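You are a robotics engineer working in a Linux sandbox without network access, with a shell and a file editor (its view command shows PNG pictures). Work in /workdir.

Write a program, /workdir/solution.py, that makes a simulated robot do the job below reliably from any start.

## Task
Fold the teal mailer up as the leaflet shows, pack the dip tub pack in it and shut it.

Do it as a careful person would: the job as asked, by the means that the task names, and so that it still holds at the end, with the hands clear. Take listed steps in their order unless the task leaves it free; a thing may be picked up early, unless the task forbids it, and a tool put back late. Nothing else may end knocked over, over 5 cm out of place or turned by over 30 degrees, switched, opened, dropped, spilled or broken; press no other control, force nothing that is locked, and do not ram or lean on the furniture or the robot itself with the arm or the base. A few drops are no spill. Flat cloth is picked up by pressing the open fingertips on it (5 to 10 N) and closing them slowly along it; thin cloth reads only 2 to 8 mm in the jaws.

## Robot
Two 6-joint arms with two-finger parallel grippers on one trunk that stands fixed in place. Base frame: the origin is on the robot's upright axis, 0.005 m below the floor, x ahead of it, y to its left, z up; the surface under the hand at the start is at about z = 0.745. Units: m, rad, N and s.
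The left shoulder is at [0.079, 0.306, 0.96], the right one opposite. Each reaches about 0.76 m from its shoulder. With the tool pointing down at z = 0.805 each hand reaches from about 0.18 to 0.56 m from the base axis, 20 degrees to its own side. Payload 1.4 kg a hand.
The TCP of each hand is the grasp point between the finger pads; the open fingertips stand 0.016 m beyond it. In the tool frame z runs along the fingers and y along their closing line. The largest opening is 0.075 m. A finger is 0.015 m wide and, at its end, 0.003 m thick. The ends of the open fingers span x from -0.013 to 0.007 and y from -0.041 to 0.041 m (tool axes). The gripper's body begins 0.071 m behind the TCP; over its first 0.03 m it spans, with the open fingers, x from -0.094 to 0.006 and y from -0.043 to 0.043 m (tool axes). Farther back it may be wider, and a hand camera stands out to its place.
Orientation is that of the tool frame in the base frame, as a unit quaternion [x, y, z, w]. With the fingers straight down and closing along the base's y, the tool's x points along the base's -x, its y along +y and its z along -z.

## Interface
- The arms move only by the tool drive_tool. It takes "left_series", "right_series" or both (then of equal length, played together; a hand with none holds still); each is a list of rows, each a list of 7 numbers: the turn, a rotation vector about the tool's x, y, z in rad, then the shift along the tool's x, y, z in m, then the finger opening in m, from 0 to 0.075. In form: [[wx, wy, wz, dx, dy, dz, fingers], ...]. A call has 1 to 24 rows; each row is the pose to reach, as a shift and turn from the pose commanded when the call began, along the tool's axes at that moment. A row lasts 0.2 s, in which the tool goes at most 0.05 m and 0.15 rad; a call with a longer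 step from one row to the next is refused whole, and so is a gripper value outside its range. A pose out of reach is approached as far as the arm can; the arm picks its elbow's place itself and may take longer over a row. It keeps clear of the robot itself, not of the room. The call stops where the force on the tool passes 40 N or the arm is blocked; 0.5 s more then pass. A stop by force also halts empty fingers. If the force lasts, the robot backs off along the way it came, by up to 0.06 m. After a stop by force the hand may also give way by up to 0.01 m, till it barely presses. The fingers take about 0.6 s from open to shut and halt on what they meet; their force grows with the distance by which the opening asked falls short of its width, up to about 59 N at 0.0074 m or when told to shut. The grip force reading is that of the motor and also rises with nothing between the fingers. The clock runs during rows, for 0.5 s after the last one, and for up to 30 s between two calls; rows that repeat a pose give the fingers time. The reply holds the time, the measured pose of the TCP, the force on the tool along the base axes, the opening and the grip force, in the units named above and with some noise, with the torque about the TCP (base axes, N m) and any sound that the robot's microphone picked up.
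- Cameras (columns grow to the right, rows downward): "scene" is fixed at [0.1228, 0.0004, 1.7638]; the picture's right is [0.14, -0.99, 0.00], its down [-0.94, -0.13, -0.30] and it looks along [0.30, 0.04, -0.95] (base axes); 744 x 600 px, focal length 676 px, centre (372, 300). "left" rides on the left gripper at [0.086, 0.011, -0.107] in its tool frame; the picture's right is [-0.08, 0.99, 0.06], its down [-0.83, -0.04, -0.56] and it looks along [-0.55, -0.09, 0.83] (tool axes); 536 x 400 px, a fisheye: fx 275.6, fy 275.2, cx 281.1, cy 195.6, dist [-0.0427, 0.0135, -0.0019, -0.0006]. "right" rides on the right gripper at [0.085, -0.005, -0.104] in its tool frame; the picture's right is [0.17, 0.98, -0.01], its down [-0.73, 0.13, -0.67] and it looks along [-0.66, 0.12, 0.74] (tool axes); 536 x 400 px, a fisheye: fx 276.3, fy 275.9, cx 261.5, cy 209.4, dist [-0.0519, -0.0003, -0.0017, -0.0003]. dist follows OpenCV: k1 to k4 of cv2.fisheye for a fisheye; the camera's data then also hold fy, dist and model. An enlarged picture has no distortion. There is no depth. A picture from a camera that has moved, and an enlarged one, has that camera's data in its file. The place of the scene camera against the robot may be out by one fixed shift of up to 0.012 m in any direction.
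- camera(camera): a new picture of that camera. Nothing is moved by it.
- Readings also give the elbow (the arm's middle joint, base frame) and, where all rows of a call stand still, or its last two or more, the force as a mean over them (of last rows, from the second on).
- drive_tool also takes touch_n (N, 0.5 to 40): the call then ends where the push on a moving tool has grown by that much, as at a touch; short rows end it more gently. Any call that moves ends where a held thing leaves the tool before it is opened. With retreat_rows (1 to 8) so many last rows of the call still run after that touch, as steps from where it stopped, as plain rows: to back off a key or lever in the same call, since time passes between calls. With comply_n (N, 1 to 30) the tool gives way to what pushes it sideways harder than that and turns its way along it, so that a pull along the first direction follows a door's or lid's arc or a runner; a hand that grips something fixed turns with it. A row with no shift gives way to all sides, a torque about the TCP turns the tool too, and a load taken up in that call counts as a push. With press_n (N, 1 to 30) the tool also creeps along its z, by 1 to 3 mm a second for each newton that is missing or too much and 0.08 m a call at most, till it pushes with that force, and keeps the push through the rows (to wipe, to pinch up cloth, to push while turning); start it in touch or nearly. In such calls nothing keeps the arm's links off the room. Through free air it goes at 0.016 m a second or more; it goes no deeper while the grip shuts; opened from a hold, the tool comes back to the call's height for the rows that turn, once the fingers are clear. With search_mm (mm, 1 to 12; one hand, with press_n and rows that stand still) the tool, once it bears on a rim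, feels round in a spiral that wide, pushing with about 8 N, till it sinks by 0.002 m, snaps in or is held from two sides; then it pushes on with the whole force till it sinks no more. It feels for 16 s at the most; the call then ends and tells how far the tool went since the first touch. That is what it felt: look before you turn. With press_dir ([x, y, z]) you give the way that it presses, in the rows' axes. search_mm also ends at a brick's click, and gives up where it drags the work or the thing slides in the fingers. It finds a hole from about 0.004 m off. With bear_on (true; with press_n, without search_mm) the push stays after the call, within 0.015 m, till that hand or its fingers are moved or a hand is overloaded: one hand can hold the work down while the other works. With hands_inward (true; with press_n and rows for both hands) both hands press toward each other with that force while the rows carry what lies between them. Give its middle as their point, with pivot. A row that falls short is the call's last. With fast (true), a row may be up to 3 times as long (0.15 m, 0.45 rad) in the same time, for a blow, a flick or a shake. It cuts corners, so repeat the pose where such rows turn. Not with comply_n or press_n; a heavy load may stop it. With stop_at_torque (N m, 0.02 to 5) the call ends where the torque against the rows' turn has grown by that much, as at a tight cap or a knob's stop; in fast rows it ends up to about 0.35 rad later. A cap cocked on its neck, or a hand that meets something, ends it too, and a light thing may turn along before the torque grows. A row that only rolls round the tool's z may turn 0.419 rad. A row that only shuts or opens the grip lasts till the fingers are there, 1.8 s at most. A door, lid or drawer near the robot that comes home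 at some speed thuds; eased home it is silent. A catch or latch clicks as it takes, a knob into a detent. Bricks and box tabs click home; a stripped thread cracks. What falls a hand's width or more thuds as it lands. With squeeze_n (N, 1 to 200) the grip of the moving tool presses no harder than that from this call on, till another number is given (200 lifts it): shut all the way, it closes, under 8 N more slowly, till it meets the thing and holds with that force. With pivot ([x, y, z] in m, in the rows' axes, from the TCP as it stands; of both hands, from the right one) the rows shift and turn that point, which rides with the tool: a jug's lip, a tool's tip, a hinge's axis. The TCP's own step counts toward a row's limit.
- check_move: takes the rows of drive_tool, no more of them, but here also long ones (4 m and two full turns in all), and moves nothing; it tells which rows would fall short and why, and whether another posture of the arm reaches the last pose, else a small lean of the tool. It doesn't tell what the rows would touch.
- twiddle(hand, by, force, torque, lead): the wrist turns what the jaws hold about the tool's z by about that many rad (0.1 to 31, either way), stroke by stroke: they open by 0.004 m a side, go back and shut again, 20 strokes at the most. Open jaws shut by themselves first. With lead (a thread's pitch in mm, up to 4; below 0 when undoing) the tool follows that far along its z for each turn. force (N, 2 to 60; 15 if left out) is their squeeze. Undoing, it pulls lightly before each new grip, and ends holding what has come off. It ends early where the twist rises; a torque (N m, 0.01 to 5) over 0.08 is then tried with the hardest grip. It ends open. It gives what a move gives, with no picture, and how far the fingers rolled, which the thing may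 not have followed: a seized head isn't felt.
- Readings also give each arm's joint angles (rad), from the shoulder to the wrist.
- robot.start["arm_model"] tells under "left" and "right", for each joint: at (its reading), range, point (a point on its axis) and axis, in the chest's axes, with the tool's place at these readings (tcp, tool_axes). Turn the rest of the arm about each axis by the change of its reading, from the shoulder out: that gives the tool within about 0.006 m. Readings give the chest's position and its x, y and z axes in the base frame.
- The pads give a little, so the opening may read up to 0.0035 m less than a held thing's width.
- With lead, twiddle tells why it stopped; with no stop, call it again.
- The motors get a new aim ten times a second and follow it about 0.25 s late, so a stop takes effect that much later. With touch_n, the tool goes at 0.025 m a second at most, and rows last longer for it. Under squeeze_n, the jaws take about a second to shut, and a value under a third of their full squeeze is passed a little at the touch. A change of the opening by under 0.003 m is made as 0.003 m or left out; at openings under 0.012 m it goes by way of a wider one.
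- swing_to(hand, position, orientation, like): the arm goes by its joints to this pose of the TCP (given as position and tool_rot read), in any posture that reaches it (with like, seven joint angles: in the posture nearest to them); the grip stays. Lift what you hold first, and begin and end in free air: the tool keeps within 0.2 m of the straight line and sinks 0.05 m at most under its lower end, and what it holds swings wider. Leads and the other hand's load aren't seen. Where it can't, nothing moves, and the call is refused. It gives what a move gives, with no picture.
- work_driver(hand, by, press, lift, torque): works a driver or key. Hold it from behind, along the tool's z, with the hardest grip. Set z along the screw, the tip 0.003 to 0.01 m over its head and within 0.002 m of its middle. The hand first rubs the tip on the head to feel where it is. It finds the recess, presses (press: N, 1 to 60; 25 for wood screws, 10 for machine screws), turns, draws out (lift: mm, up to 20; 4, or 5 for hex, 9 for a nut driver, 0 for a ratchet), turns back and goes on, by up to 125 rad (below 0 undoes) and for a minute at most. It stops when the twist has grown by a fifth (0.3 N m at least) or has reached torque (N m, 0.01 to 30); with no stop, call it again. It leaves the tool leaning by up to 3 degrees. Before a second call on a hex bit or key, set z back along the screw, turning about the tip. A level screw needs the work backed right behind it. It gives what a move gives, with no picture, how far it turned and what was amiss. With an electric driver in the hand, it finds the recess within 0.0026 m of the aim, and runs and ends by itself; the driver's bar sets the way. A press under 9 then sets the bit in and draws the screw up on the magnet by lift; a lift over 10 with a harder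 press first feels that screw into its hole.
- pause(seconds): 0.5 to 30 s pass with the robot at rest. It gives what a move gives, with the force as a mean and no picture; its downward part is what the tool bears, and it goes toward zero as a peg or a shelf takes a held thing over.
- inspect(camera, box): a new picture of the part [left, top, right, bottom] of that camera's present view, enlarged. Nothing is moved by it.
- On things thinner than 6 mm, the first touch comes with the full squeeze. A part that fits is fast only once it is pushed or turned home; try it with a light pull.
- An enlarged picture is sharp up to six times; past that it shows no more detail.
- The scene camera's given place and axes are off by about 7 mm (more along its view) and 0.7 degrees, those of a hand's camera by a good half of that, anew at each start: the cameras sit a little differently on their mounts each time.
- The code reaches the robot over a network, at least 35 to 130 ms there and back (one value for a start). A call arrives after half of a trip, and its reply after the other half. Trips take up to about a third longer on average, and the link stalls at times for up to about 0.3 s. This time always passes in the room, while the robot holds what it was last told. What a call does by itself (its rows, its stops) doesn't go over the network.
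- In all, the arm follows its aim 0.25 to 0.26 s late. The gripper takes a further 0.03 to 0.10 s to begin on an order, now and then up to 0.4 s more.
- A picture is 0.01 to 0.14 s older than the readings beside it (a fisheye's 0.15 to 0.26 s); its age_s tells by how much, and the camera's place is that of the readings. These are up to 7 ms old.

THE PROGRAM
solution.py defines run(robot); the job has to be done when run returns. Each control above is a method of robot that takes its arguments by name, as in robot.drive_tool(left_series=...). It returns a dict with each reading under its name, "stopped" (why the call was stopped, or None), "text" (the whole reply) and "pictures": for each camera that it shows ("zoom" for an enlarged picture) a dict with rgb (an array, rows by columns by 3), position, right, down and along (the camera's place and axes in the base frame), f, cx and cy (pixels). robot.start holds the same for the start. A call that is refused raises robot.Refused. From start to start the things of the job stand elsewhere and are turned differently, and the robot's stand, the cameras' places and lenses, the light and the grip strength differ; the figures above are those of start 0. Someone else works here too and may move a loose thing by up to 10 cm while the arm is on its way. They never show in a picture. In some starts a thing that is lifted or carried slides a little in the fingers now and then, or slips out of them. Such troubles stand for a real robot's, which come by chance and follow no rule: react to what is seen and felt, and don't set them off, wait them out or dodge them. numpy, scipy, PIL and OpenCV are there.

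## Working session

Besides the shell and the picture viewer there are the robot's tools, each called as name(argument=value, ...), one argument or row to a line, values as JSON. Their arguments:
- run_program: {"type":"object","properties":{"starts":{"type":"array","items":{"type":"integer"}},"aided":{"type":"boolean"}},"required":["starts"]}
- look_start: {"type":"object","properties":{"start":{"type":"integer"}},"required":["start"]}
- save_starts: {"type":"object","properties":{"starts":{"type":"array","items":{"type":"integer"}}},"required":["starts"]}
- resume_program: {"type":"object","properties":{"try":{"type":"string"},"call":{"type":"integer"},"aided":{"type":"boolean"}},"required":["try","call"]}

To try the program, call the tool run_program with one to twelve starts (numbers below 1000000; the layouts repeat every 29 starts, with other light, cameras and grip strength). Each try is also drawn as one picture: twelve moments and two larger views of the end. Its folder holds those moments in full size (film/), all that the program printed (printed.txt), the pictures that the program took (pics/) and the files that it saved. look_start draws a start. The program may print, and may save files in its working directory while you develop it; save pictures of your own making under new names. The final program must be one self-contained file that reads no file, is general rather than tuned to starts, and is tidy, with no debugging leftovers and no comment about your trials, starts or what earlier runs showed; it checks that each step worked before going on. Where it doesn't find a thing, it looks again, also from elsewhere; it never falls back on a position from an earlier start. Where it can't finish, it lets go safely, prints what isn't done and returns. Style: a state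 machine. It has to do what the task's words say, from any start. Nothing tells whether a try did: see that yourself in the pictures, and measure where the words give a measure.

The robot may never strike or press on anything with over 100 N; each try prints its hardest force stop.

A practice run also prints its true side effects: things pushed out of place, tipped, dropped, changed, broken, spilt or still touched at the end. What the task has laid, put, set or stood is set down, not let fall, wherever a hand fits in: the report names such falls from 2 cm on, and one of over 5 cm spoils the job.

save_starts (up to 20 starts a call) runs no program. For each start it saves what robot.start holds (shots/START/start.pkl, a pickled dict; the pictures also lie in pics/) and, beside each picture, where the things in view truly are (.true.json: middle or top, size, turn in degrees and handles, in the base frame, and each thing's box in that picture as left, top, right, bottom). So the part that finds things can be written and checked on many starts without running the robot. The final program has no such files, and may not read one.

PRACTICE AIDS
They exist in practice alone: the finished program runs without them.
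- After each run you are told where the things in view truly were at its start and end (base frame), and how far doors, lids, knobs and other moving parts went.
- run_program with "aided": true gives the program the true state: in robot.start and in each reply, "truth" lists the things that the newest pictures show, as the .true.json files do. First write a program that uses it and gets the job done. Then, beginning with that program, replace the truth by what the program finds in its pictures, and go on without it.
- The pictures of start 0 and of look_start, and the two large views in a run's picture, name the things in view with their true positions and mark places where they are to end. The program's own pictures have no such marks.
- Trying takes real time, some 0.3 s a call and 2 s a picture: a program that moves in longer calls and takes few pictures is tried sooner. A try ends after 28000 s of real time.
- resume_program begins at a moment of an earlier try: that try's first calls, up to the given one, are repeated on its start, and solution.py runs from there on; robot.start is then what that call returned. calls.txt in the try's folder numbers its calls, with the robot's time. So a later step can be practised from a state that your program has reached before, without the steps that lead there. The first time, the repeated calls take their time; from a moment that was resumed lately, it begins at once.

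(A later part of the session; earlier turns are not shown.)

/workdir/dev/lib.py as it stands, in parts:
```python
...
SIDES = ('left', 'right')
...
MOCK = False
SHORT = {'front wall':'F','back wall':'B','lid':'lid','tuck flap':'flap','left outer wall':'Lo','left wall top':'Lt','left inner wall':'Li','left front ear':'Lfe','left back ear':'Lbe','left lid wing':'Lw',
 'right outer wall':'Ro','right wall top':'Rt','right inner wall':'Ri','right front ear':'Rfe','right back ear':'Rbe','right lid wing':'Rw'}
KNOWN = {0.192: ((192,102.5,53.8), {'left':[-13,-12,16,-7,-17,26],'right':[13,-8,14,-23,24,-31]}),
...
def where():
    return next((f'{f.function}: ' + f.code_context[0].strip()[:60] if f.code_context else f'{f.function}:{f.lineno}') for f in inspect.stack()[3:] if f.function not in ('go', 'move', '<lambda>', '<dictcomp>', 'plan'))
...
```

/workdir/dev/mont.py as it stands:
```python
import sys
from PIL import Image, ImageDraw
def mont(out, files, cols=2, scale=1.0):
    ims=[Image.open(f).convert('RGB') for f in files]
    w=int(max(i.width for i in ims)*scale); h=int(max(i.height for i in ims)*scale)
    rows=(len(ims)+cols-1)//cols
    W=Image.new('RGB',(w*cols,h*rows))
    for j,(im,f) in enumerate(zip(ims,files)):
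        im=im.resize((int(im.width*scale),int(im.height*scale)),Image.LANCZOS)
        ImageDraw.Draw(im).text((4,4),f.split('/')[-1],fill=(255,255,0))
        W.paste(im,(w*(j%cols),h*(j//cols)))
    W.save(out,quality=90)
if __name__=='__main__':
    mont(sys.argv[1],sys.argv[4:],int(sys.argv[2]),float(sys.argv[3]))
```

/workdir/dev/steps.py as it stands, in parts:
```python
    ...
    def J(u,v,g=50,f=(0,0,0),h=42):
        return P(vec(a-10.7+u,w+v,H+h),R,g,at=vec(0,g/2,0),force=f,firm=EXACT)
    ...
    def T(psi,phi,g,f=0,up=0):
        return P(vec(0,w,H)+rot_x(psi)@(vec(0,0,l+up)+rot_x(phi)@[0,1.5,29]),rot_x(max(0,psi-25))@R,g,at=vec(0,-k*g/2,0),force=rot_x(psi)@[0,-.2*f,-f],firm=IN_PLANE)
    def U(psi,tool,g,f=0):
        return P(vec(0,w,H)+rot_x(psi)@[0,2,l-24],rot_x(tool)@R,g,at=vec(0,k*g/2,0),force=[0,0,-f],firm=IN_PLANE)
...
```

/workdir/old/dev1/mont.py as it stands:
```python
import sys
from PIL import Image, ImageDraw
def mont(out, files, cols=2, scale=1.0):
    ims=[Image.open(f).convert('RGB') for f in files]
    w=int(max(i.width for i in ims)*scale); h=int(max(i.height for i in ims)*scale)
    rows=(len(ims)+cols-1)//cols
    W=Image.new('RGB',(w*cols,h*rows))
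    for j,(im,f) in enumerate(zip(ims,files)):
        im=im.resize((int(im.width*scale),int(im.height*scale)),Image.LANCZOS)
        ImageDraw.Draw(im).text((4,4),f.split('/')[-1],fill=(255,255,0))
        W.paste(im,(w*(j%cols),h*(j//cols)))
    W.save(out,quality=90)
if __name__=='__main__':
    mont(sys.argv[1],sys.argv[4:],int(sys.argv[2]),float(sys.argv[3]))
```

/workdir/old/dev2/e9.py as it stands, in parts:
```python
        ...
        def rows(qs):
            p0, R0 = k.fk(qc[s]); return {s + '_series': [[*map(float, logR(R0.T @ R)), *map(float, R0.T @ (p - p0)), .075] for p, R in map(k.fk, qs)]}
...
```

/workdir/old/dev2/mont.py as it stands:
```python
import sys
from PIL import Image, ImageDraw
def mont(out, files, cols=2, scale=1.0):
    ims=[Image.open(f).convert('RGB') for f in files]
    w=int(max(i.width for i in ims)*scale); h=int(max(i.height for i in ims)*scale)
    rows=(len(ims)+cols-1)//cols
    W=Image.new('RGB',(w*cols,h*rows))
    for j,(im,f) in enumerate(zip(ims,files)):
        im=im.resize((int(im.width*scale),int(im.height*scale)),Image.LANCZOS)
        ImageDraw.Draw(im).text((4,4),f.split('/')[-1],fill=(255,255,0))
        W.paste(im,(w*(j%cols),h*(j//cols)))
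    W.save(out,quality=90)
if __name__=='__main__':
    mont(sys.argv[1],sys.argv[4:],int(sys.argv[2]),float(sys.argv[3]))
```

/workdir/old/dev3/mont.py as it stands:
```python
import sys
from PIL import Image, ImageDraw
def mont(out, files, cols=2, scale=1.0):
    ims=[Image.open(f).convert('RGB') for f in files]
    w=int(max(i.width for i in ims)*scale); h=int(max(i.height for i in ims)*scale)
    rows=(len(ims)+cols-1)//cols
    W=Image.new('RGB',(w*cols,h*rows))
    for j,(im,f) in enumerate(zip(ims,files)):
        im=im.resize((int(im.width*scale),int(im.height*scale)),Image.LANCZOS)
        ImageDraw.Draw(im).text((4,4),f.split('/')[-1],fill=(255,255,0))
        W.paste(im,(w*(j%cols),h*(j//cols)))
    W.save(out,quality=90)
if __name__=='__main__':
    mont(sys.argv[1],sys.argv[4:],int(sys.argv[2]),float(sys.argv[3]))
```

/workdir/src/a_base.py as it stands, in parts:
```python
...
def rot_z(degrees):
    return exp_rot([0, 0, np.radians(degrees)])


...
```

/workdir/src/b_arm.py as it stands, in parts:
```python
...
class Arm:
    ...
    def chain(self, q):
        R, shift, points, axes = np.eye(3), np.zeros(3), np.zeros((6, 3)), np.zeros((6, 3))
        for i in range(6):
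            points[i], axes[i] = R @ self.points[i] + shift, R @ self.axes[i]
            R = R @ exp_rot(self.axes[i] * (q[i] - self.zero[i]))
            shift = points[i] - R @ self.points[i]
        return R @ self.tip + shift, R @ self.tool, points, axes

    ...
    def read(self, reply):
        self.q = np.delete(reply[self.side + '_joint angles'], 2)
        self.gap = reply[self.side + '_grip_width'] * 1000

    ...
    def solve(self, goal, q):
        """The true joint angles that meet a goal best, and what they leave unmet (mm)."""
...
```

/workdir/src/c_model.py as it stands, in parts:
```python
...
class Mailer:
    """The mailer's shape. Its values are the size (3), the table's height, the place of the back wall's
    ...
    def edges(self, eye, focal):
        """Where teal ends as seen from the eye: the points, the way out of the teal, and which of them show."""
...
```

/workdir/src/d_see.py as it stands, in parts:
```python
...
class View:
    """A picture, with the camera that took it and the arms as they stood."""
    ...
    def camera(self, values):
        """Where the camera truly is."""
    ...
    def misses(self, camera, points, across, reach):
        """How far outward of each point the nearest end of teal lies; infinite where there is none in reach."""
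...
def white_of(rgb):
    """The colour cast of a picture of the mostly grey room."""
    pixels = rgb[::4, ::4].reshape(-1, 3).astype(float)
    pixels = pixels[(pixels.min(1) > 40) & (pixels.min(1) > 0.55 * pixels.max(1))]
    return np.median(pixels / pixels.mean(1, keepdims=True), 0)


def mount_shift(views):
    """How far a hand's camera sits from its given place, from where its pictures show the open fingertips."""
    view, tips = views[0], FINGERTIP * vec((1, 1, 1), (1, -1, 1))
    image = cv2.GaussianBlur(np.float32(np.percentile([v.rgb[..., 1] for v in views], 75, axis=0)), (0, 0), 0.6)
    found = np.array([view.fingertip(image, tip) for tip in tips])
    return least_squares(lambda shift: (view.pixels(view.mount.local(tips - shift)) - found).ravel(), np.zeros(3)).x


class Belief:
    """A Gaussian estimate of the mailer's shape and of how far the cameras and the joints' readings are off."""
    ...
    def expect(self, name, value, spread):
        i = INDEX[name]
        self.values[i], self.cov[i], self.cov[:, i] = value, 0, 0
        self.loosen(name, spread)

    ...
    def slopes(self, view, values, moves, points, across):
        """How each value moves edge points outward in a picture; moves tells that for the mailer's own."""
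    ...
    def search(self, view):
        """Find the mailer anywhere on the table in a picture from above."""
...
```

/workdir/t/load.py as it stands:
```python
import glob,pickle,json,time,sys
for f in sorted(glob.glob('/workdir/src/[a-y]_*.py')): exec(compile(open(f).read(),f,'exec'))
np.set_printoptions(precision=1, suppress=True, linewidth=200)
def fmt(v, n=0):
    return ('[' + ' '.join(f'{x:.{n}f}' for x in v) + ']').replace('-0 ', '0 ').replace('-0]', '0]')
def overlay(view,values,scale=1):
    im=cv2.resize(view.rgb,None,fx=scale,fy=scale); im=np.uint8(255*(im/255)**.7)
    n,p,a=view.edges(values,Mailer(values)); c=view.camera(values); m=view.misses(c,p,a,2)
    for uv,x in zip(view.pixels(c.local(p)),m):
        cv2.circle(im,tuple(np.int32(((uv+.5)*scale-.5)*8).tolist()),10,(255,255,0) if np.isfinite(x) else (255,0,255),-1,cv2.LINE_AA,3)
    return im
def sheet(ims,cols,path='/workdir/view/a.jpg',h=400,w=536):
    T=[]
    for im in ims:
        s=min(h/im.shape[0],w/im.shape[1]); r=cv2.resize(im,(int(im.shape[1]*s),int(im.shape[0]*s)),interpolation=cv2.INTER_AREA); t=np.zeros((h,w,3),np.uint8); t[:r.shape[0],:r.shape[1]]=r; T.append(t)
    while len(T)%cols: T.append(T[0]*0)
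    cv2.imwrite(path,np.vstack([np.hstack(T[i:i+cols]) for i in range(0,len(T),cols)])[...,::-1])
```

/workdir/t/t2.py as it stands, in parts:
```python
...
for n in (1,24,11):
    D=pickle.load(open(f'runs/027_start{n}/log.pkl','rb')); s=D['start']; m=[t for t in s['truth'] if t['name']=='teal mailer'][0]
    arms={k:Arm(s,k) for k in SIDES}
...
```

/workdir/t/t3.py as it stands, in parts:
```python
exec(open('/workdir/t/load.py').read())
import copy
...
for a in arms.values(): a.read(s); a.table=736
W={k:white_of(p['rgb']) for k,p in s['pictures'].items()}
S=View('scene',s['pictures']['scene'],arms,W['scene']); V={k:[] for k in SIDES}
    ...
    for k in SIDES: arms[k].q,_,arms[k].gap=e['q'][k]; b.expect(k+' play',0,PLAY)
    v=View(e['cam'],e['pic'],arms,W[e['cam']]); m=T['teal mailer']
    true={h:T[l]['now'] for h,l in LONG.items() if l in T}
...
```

View /workdir/view/a.jpg

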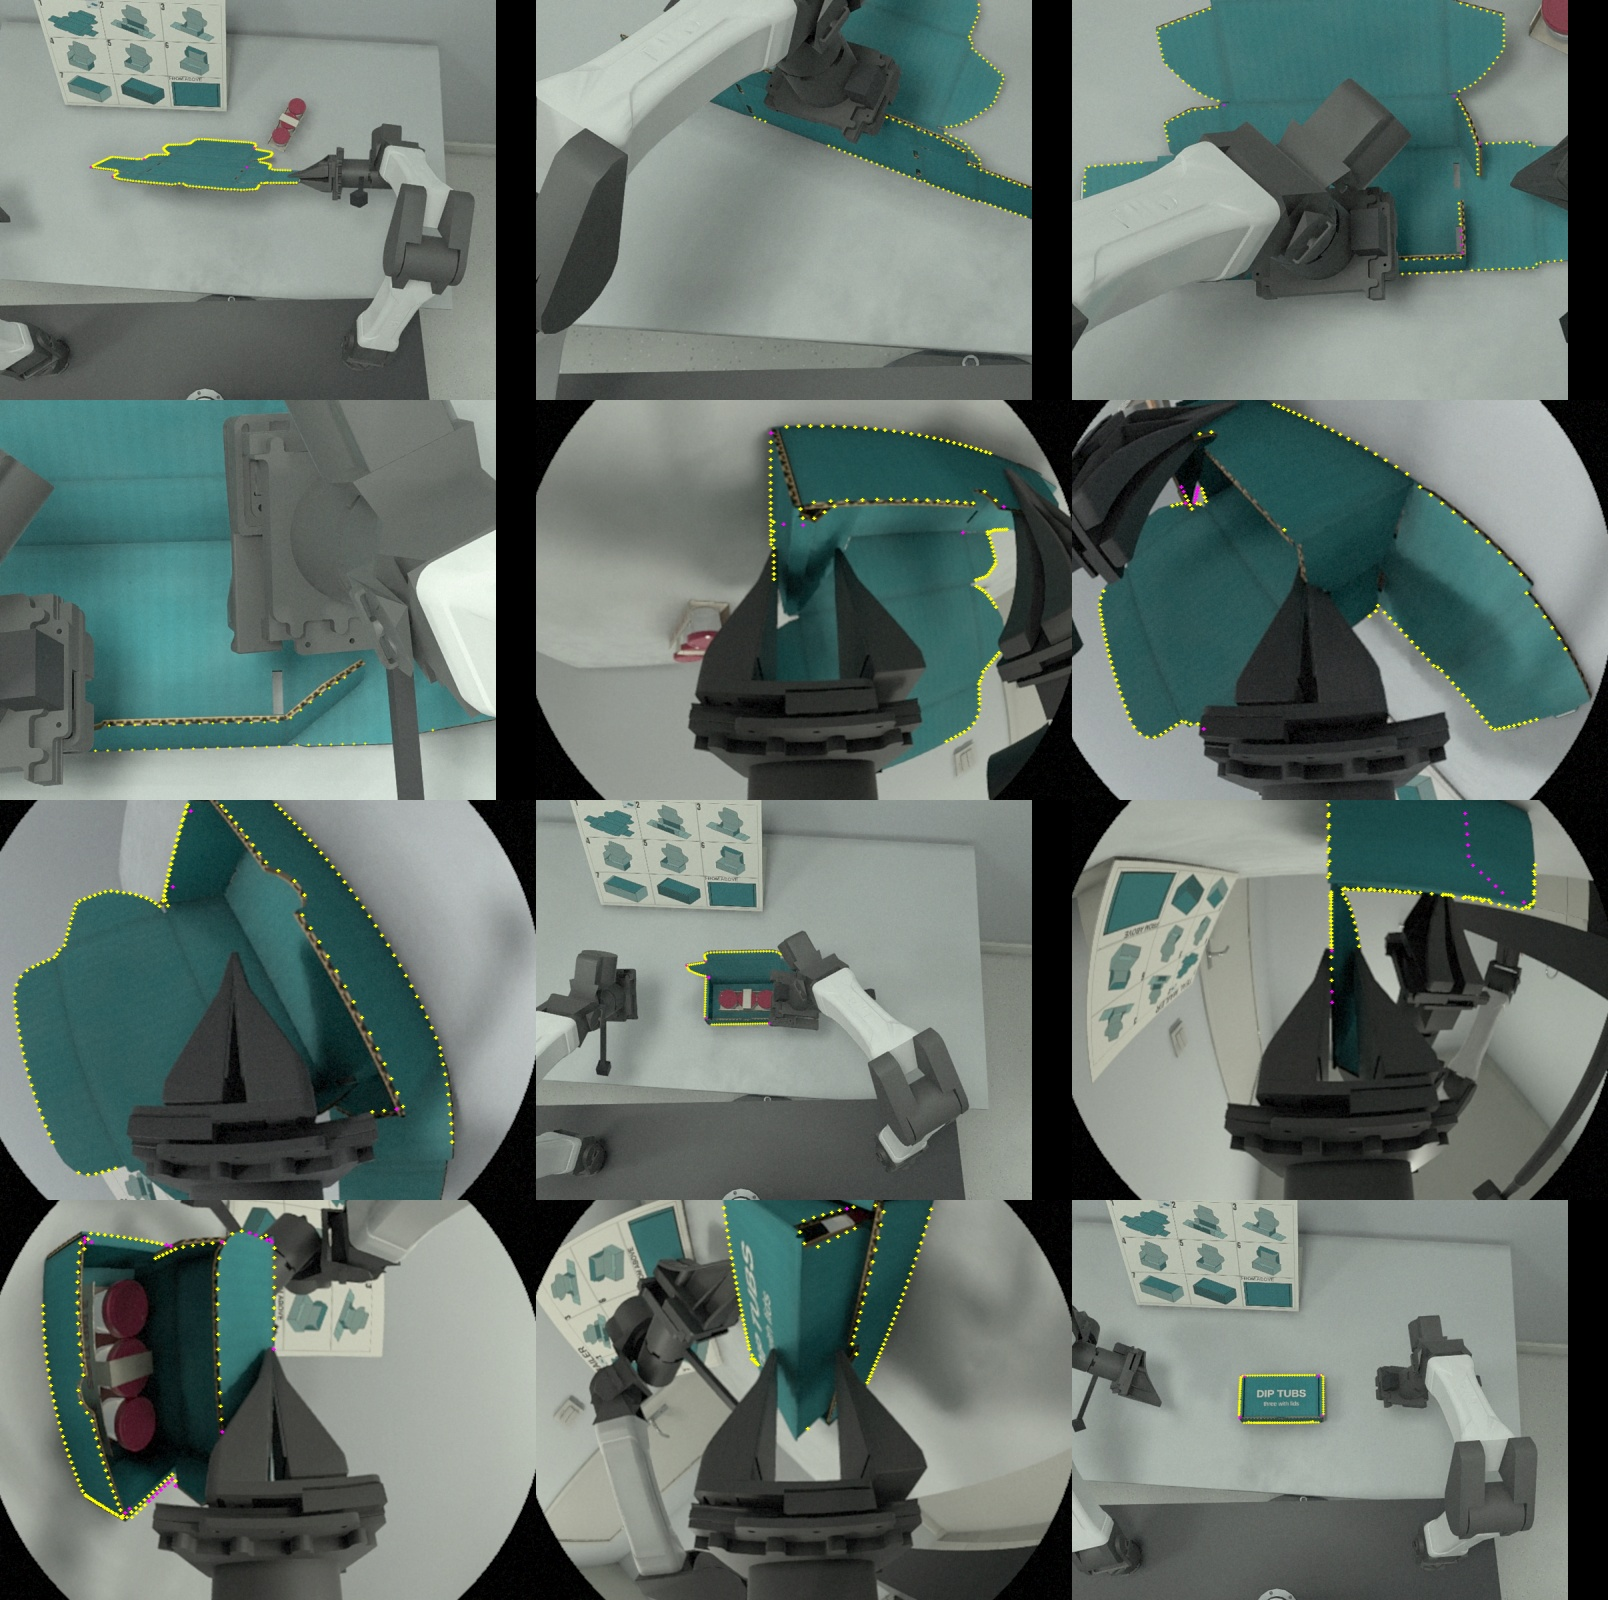

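```bash
cd /workdir && cat > t/t4.py <<'E'
exec(open('/workdir/t/load.py').read())
import copy
res={}
for n in (1,24,11):
    D=pickle.load(open(f'runs/027_start{n}/log.pkl','rb')); s=D['start']; T={t['name'].replace('teal mailer ',''):t for t in s['truth']}; m=T['teal mailer']
    arms={k:Arm(s,k) for k in SIDES}
    for a in arms.values(): a.read(s); a.table=741
    W={k:white_of(p['rgb']) for k,p in s['pictures'].items()}
    S=View('scene',s['pictures']['scene'],arms,W['scene']); V={k:[] for k in SIDES}
    for e in D['log']:
        for a in arms.values(): a.read(e['r'])
        V[e['side']].append(View(e['side'],e['pic'],arms,W[e['side']]))
    b=Belief(); b.values[4:7]=400,100,-90; b.search(S); b.values,b.cov=b.fit([S])
    for k in SIDES: b.values[INDEX[k][:3]]=mount_shift(V[k])
    for vs in zip(V['left'],V['right']):
        for k in SIDES: b.expect(k+' play',0,PLAY)
        b.values,b.cov=b.fit(vs)
    d=np.array(T['right wall top']['centre'])-T['left wall top']['centre']; yaw=np.degrees(np.arctan2(d[1],d[0])); L,Wd=np.array(m['size'][:2])*1000
    c=np.array(m['centre'])*1000; p=c+rot_z(yaw)@[0,Wd/2,0]
    true=np.r_[L/2,Wd/2,(np.linalg.norm(d)*1000-L-RIM)/2,c[2]-1.5,p[:2],yaw]
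    for k in SIDES:
        out=[]
        for v in V[k]:
            c=copy.deepcopy(b); c.expect(k+' play',0,PLAY*3); x,_=c.fit([v]); x[:SHAPE]=b.values[:SHAPE]; M=Mailer(x)
            moves = np.array([Mailer(x[:SHAPE] + 0.01 * row).points - M.points for row in np.eye(SHAPE)]) * 100
            num,pts,ac=v.edges(x,M); cam=v.camera(x); J=b.slopes(v,x,moves[:,num],pts,ac); r=v.misses(cam,pts,ac,3); ok=np.isfinite(r)
            sg=.6+np.linalg.norm(pts-cam.origin,axis=1)/v.focal[0]
            idx=np.r_[0:7,INDEX[k],INDEX[k+' joints']]; A=(J[:,idx]/sg[:,None])[ok]
            x0=np.r_[x[:7]-true,x[INDEX[k]]-np.r_[mount_shift(V[k]),0,0,0],x[INDEX[k+' joints']]+x[INDEX[k+' play']]]
            y=(r/sg)[ok]+A@x0; U,sv,Vt=np.linalg.svd(A,full_matrices=False); U=U[:,:9]
            out.append((v.postures[k][0],U.T@A,U.T@y,ok.mean(),arms[k].chain(v.postures[k][0])))
        res[n,k]=out
pickle.dump(res,open('view/cal2.pkl','wb'))
E
python3 t/t4.py; cat > t/t5.py <<'E'
exec(open('/workdir/t/load.py').read())
res=pickle.load(open('view/cal2.pkl','rb'))
def grav(ch):
    p,R,pts,ax=ch
    ms=[(1.3,(pts[1]+pts[2])/2*.4+.6*pts[2],2),(1.0,(pts[2]+pts[3])/2,3),(.45,pts[4],4),(.4,pts[5],5),(.7,p+R@[-35,0,-116],6)]
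    return np.array([sum(ax[i]@np.cross(x-pts[i],[0,0,-9.81*m]) for m,x,n in ms if i<n) for i in range(6)])/1000
def feats(q,prev,ch):
    p,R,pts,ax=ch; J=np.vstack([np.cross(ax,p-pts).T,ax.T]); Ji=np.linalg.inv(J); g=grav(ch); way=np.sign(q-prev)
    tw=lambda a,o: Ji@np.r_[np.cross(a,p-o),a]
    return dict(const=np.eye(6)*.025,base=Ji[:,:3]*4,tilt=np.array([tw(a,pts[0]) for a in np.eye(3)[:2]]).T*.008,grav=np.diag(g*[0,.002,.002,.008,.008,.008]),
      scale=np.diag(q-[.3,.5,1.4,1,1.57,0])*.008,back=np.diag(np.where(np.abs(g)>.05,np.sign(g),-way))*.003,
      links=np.array([Ji[:,:3]@(b-a) for a,b in zip(pts,[*pts[1:],p])]).T*.01, ecc2=np.hstack([np.diag(np.sin(2*q)),np.diag(np.cos(2*q))])*.004)
def run(names,shared=(),play=1,free=False,show=False):
    cols={}; rows=[]
    def col(key,n): return cols.setdefault(key,np.arange(n)+sum(map(len,cols.values())))
    for (n,k),out in res.items():
        for i,(q,A,y,ok,ch) in enumerate(out):
            if ok<.85: continue
            F=feats(q,out[i-1][0] if i else q,ch)
            r=[(col((n,'box'),7),A[:,:7]*([5,5,5,10,20,20,3] if free else [.2,.2,.3,.3,.4,.4,.1])),(col((n,k,'m'),6),A[:,7:13]*[.4,.4,.4,.005,.005,.005]),(col((n,k,i),6),A[:,13:]*PLAY*play)]
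            r+=[(col(f if f in shared else (n,k,f),F[f].shape[1]),A[:,13:]@F[f]) for f in names]; rows.append((r,y))
    N=sum(map(len,cols.values())); M=np.zeros((9*len(rows),N)); Y=np.concatenate([y for _,y in rows])
    for i,(r,_) in enumerate(rows):
        for c,B in r: M[9*i:9*i+9,c]=B
    Hh=M.T@M+np.eye(N); x=np.linalg.solve(Hh,M.T@Y); nll=(Y@Y-Y@M@x+np.linalg.slogdet(Hh)[1])/2
    if show:
        for key,c in cols.items():
            if isinstance(key,str) or key[-1] in names: print('   ',key,fmt(x[c],1))
    return nll,[x[cols[n,'box']]*[5,5,5,10,20,20,3] for n in (1,24,11)]
if __name__=='__main__':
  for names,sh in ((['const'],()),*[(['const',f],()) for f in ('base','tilt','grav','scale','back','links','ecc2')],(['const','grav','back'],('grav','back')),*[(['const','grav','back',f],('grav','back')) for f in ('base','tilt','scale','links','ecc2')],(['const','grav','back'],())):
    print(names,sh,fmt([run(names,sh,p)[0] for p in (1,.5,.25,.1)]),*[fmt(v[[0,3,4,5]],1) for v in run(names,sh,.5,True)[1]])
E
python3 t/t5.py
```

```text
['const'] () [1195 1480 2240 3649] [-0.3 -3.8 0.4 0.0] [-0.6 -2.9 -6.8 -0.5] [0.0 -2.3 -12.7 0.4]
['const', 'base'] () [1065 1248 1844 3009] [-0.4 -3.5 -0.1 -1.1] [-0.7 -2.6 -4.1 -0.9] [0.1 -2.6 -10.4 3.6]
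['const', 'tilt'] () [1188 1451 2141 3399] [-0.3 -3.7 -0.4 0.0] [-0.6 -3.3 -6.8 -0.3] [-0.0 -2.4 -13.0 0.4]
['const', 'grav'] () [1173 1396 2019 3216] [-0.2 -4.4 0.5 1.1] [-0.5 -2.9 -6.8 -0.4] [0.1 -3.2 -12.8 1.2]
['const', 'scale'] () [1103 1218 1677 2720] [-0.3 -2.0 1.0 1.2] [-0.6 -1.7 -4.5 1.1] [0.1 -1.7 -11.9 0.8]
['const', 'back'] () [1104 1195 1615 2585] [-0.2 -4.2 0.4 -0.1] [-0.8 -3.1 -6.8 0.1] [0.1 -2.7 -11.9 0.4]
['const', 'links'] () [1139 1373 2022 3227] [-0.2 0.8 0.1 1.5] [-0.2 3.0 -5.3 -0.8] [0.1 -0.2 -13.1 0.9]
['const', 'ecc2'] () [1110 1211 1598 2440] [-0.3 -2.4 0.4 1.5] [-0.7 -1.6 -4.8 1.3] [0.0 -1.6 -12.4 1.2]
['const', 'grav', 'back'] ('grav', 'back') [1077 1129 1460 2291] [-0.2 -3.9 1.1 0.1] [-0.8 -2.6 -6.6 -0.5] [0.1 -2.7 -11.7 0.8]
['const', 'grav', 'back', 'base'] ('grav', 'back') [966 943 1157 1807] [-0.3 -3.2 0.2 -0.5] [-0.9 -1.9 -5.9 -0.8] [-0.0 -2.1 -12.9 2.1]
['const', 'grav', 'back', 'tilt'] ('grav', 'back') [1066 1073 1295 1926] [-0.3 -2.4 0.3 -0.4] [-0.9 -2.5 -6.7 -0.2] [-0.0 -1.3 -11.8 0.3]
['const', 'grav', 'back', 'scale'] ('grav', 'back') [1043 1048 1282 1933] [-0.2 -2.4 0.9 1.7] [-0.7 -2.3 -4.7 0.8] [0.1 -2.0 -11.7 1.2]
['const', 'grav', 'back', 'links'] ('grav', 'back') [1030 1053 1342 2085] [-0.2 -2.2 0.8 1.2] [-0.6 -0.7 -5.1 -0.1] [0.1 -3.4 -11.7 1.1]
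['const', 'grav', 'back', 'ecc2'] ('grav', 'back') [1046 1042 1231 1732] [-0.2 -2.9 0.5 1.9] [-0.8 -2.0 -5.1 0.8] [0.1 -2.1 -11.8 1.5]
['const', 'grav', 'back'] () [1088 1134 1431 2149] [-0.2 -3.6 0.7 0.7] [-0.8 -2.8 -6.6 0.0] [0.1 -2.9 -11.7 0.8]
```

```bash
cd /workdir && cat > t/t6.py <<'E'
__name__='x'; exec(open('/workdir/t/t5.py').read())
B=['const','grav','back']; S=('grav','back')
for names,sh in ((['const'],()),(['const','back'],S),(B,S),*[(B+[f],S) for f in ('base','tilt','scale','links','ecc2')],*[(B+['base',f],S) for f in ('tilt','scale','links','ecc2')],(B+['base'],()),(B+['base','tilt','scale','links'],())):
    print(names[1:],len(sh),fmt([run(names,sh,p,True)[0] for p in (1,.5,.25,.1)]))
run(B+['base','tilt','scale'],S,.3,False,True)
E
python3 t/t6.py
```

```text
[] 0 [1087 1276 1889 3092]
['back'] 2 [993 1002 1299 2110]
['grav', 'back'] 2 [987 967 1186 1845]
['grav', 'back', 'base'] 2 [991 966 1176 1820]
['grav', 'back', 'tilt'] 2 [978 925 1075 1621]
['grav', 'back', 'scale'] 2 [1005 970 1141 1698]
['grav', 'back', 'links'] 2 [998 974 1181 1785]
['grav', 'back', 'ecc2'] 2 [1005 965 1101 1525]
['grav', 'back', 'base', 'tilt'] 2 [984 929 1076 1604]
['grav', 'back', 'base', 'scale'] 2 [1009 973 1142 1687]
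['grav', 'back', 'base', 'links'] 2 [996 969 1163 1722]
['grav', 'back', 'base', 'ecc2'] 2 [1009 967 1100 1516]
['grav', 'back', 'base'] 0 [1019 991 1168 1709]
['grav', 'back', 'base', 'tilt', 'scale', 'links'] 0 [1030 973 1079 1462]
    (1, 'left', 'const') [-0.3 0.1 -0.1 -0.2 -0.9 1.2]
    grav [0.0 0.5 0.3 0.8 1.2 1.0]
    back [0.8 0.1 -0.2 0.4 0.9 1.5]
    (1, 'left', 'base') [0.4 0.5 0.3]
    (1, 'left', 'tilt') [-0.1 -1.3]
    (1, 'left', 'scale') [0.3 0.4 0.4 -1.5 -0.5 -0.5]
    (1, 'right', 'const') [0.1 0.2 -0.5 -0.4 0.2 -1.6]
    (1, 'right', 'base') [-0.8 0.5 -0.2]
    (1, 'right', 'tilt') [-0.4 -1.7]
    (1, 'right', 'scale') [-0.6 -0.0 0.2 -0.8 -0.1 0.1]
    (24, 'left', 'const') [0.1 0.0 -0.4 1.0 0.1 1.1]
    (24, 'left', 'base') [1.5 0.4 0.4]
    (24, 'left', 'tilt') [0.4 -0.9]
    (24, 'left', 'scale') [-1.1 0.6 1.3 0.7 -0.5 -0.2]
    (24, 'right', 'const') [-0.0 0.3 -0.7 0.5 0.1 -1.6]
    (24, 'right', 'base') [0.5 0.3 0.9]
    (24, 'right', 'tilt') [-0.7 -0.9]
    (24, 'right', 'scale') [-0.6 0.0 1.2 0.3 0.5 -0.1]
    (11, 'left', 'const') [-0.2 -0.1 0.1 1.3 -0.3 0.7]
    (11, 'left', 'base') [2.7 0.1 -0.6]
    (11, 'left', 'tilt') [-0.1 -1.8]
    (11, 'left', 'scale') [-0.3 -0.0 0.3 -1.0 0.2 -0.3]
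    (11, 'right', 'const') [0.9 0.2 -0.3 1.5 2.6 1.5]
    (11, 'right', 'base') [2.6 -0.1 0.6]
    (11, 'right', 'tilt') [0.7 -0.5]
    (11, 'right', 'scale') [-0.0 -0.6 0.3 0.1 0.2 0.0]
```

save_starts(
  starts=[32,37,56,61,66,85],
)

```text
shots/32: start.pkl, pics/000_scene.true.json, pics/000_right.true.json, pics/000_left.true.json
shots/37: start.pkl, pics/000_scene.true.json, pics/000_right.true.json, pics/000_left.true.json
shots/56: start.pkl, pics/000_scene.true.json, pics/000_right.true.json, pics/000_left.true.json
shots/61: start.pkl, pics/000_scene.true.json, pics/000_right.true.json, pics/000_left.true.json
shots/66: start.pkl, pics/000_scene.true.json, pics/000_right.true.json, pics/000_left.true.json
shots/85: start.pkl, pics/000_scene.true.json, pics/000_right.true.json, pics/000_left.true.json
```

```bash
cd /workdir && python3 - <<'E'
import pickle,json,glob,numpy as np
f=lambda v,n=0:' '.join(f'{x:.{n}f}' for x in v)
for n in (3,32,61,8,37,66,27,56,85):
    s=pickle.load(open(f'shots/{n}/start.pkl','rb')); T={}
    for g in glob.glob(f'shots/{n}/pics/*.true.json'):
        T.update({t['name']:t for t in json.load(open(g))['things']})
    m=T['teal mailer']; p=T.get('dip tub pack')
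    c=lambda t: f(np.array(t['centre'])*1000)+f" {t['yaw']:.0f} "+f(np.array(t['size'])*1000) if t else '-'
    print(n,'m',c(m),'p',c(p),'cam',f(np.array(s['pictures']['scene']['position'])*100))
E
python3 dev/mont.py view/a.jpg 3 0.7 shots/{27,56,22,6,23,11}/pics/*scene.png
```

```text
3 m 477 74 737 -62 201 114 3 p 674 -263 756 -84 135 47 40 cam 30 -22 178
32 m 477 74 737 -62 201 114 3 p 674 -263 756 -84 135 47 40 cam 13 -47 162
61 m 477 74 737 -62 201 114 3 p 674 -263 756 -84 135 47 40 cam 29 25 182
8 m 461 311 751 -121 195 100 3 p 664 -42 770 66 135 47 40 cam 26 -9 184
37 m 461 312 751 -121 195 100 3 p 664 -42 770 66 135 47 40 cam 23 36 182
66 m 461 311 751 -121 195 100 3 p 664 -42 770 66 135 47 40 cam 10 -21 214
27 m 402 172 743 -79 205 100 3 p 427 -145 762 -92 135 47 40 cam 7 99 155
56 m 402 172 743 -79 205 100 3 p 427 -145 762 -92 135 47 40 cam 21 -5 178
85 m 402 172 743 -79 205 100 3 p 427 -145 762 -92 135 47 40 cam 23 -22 178
```

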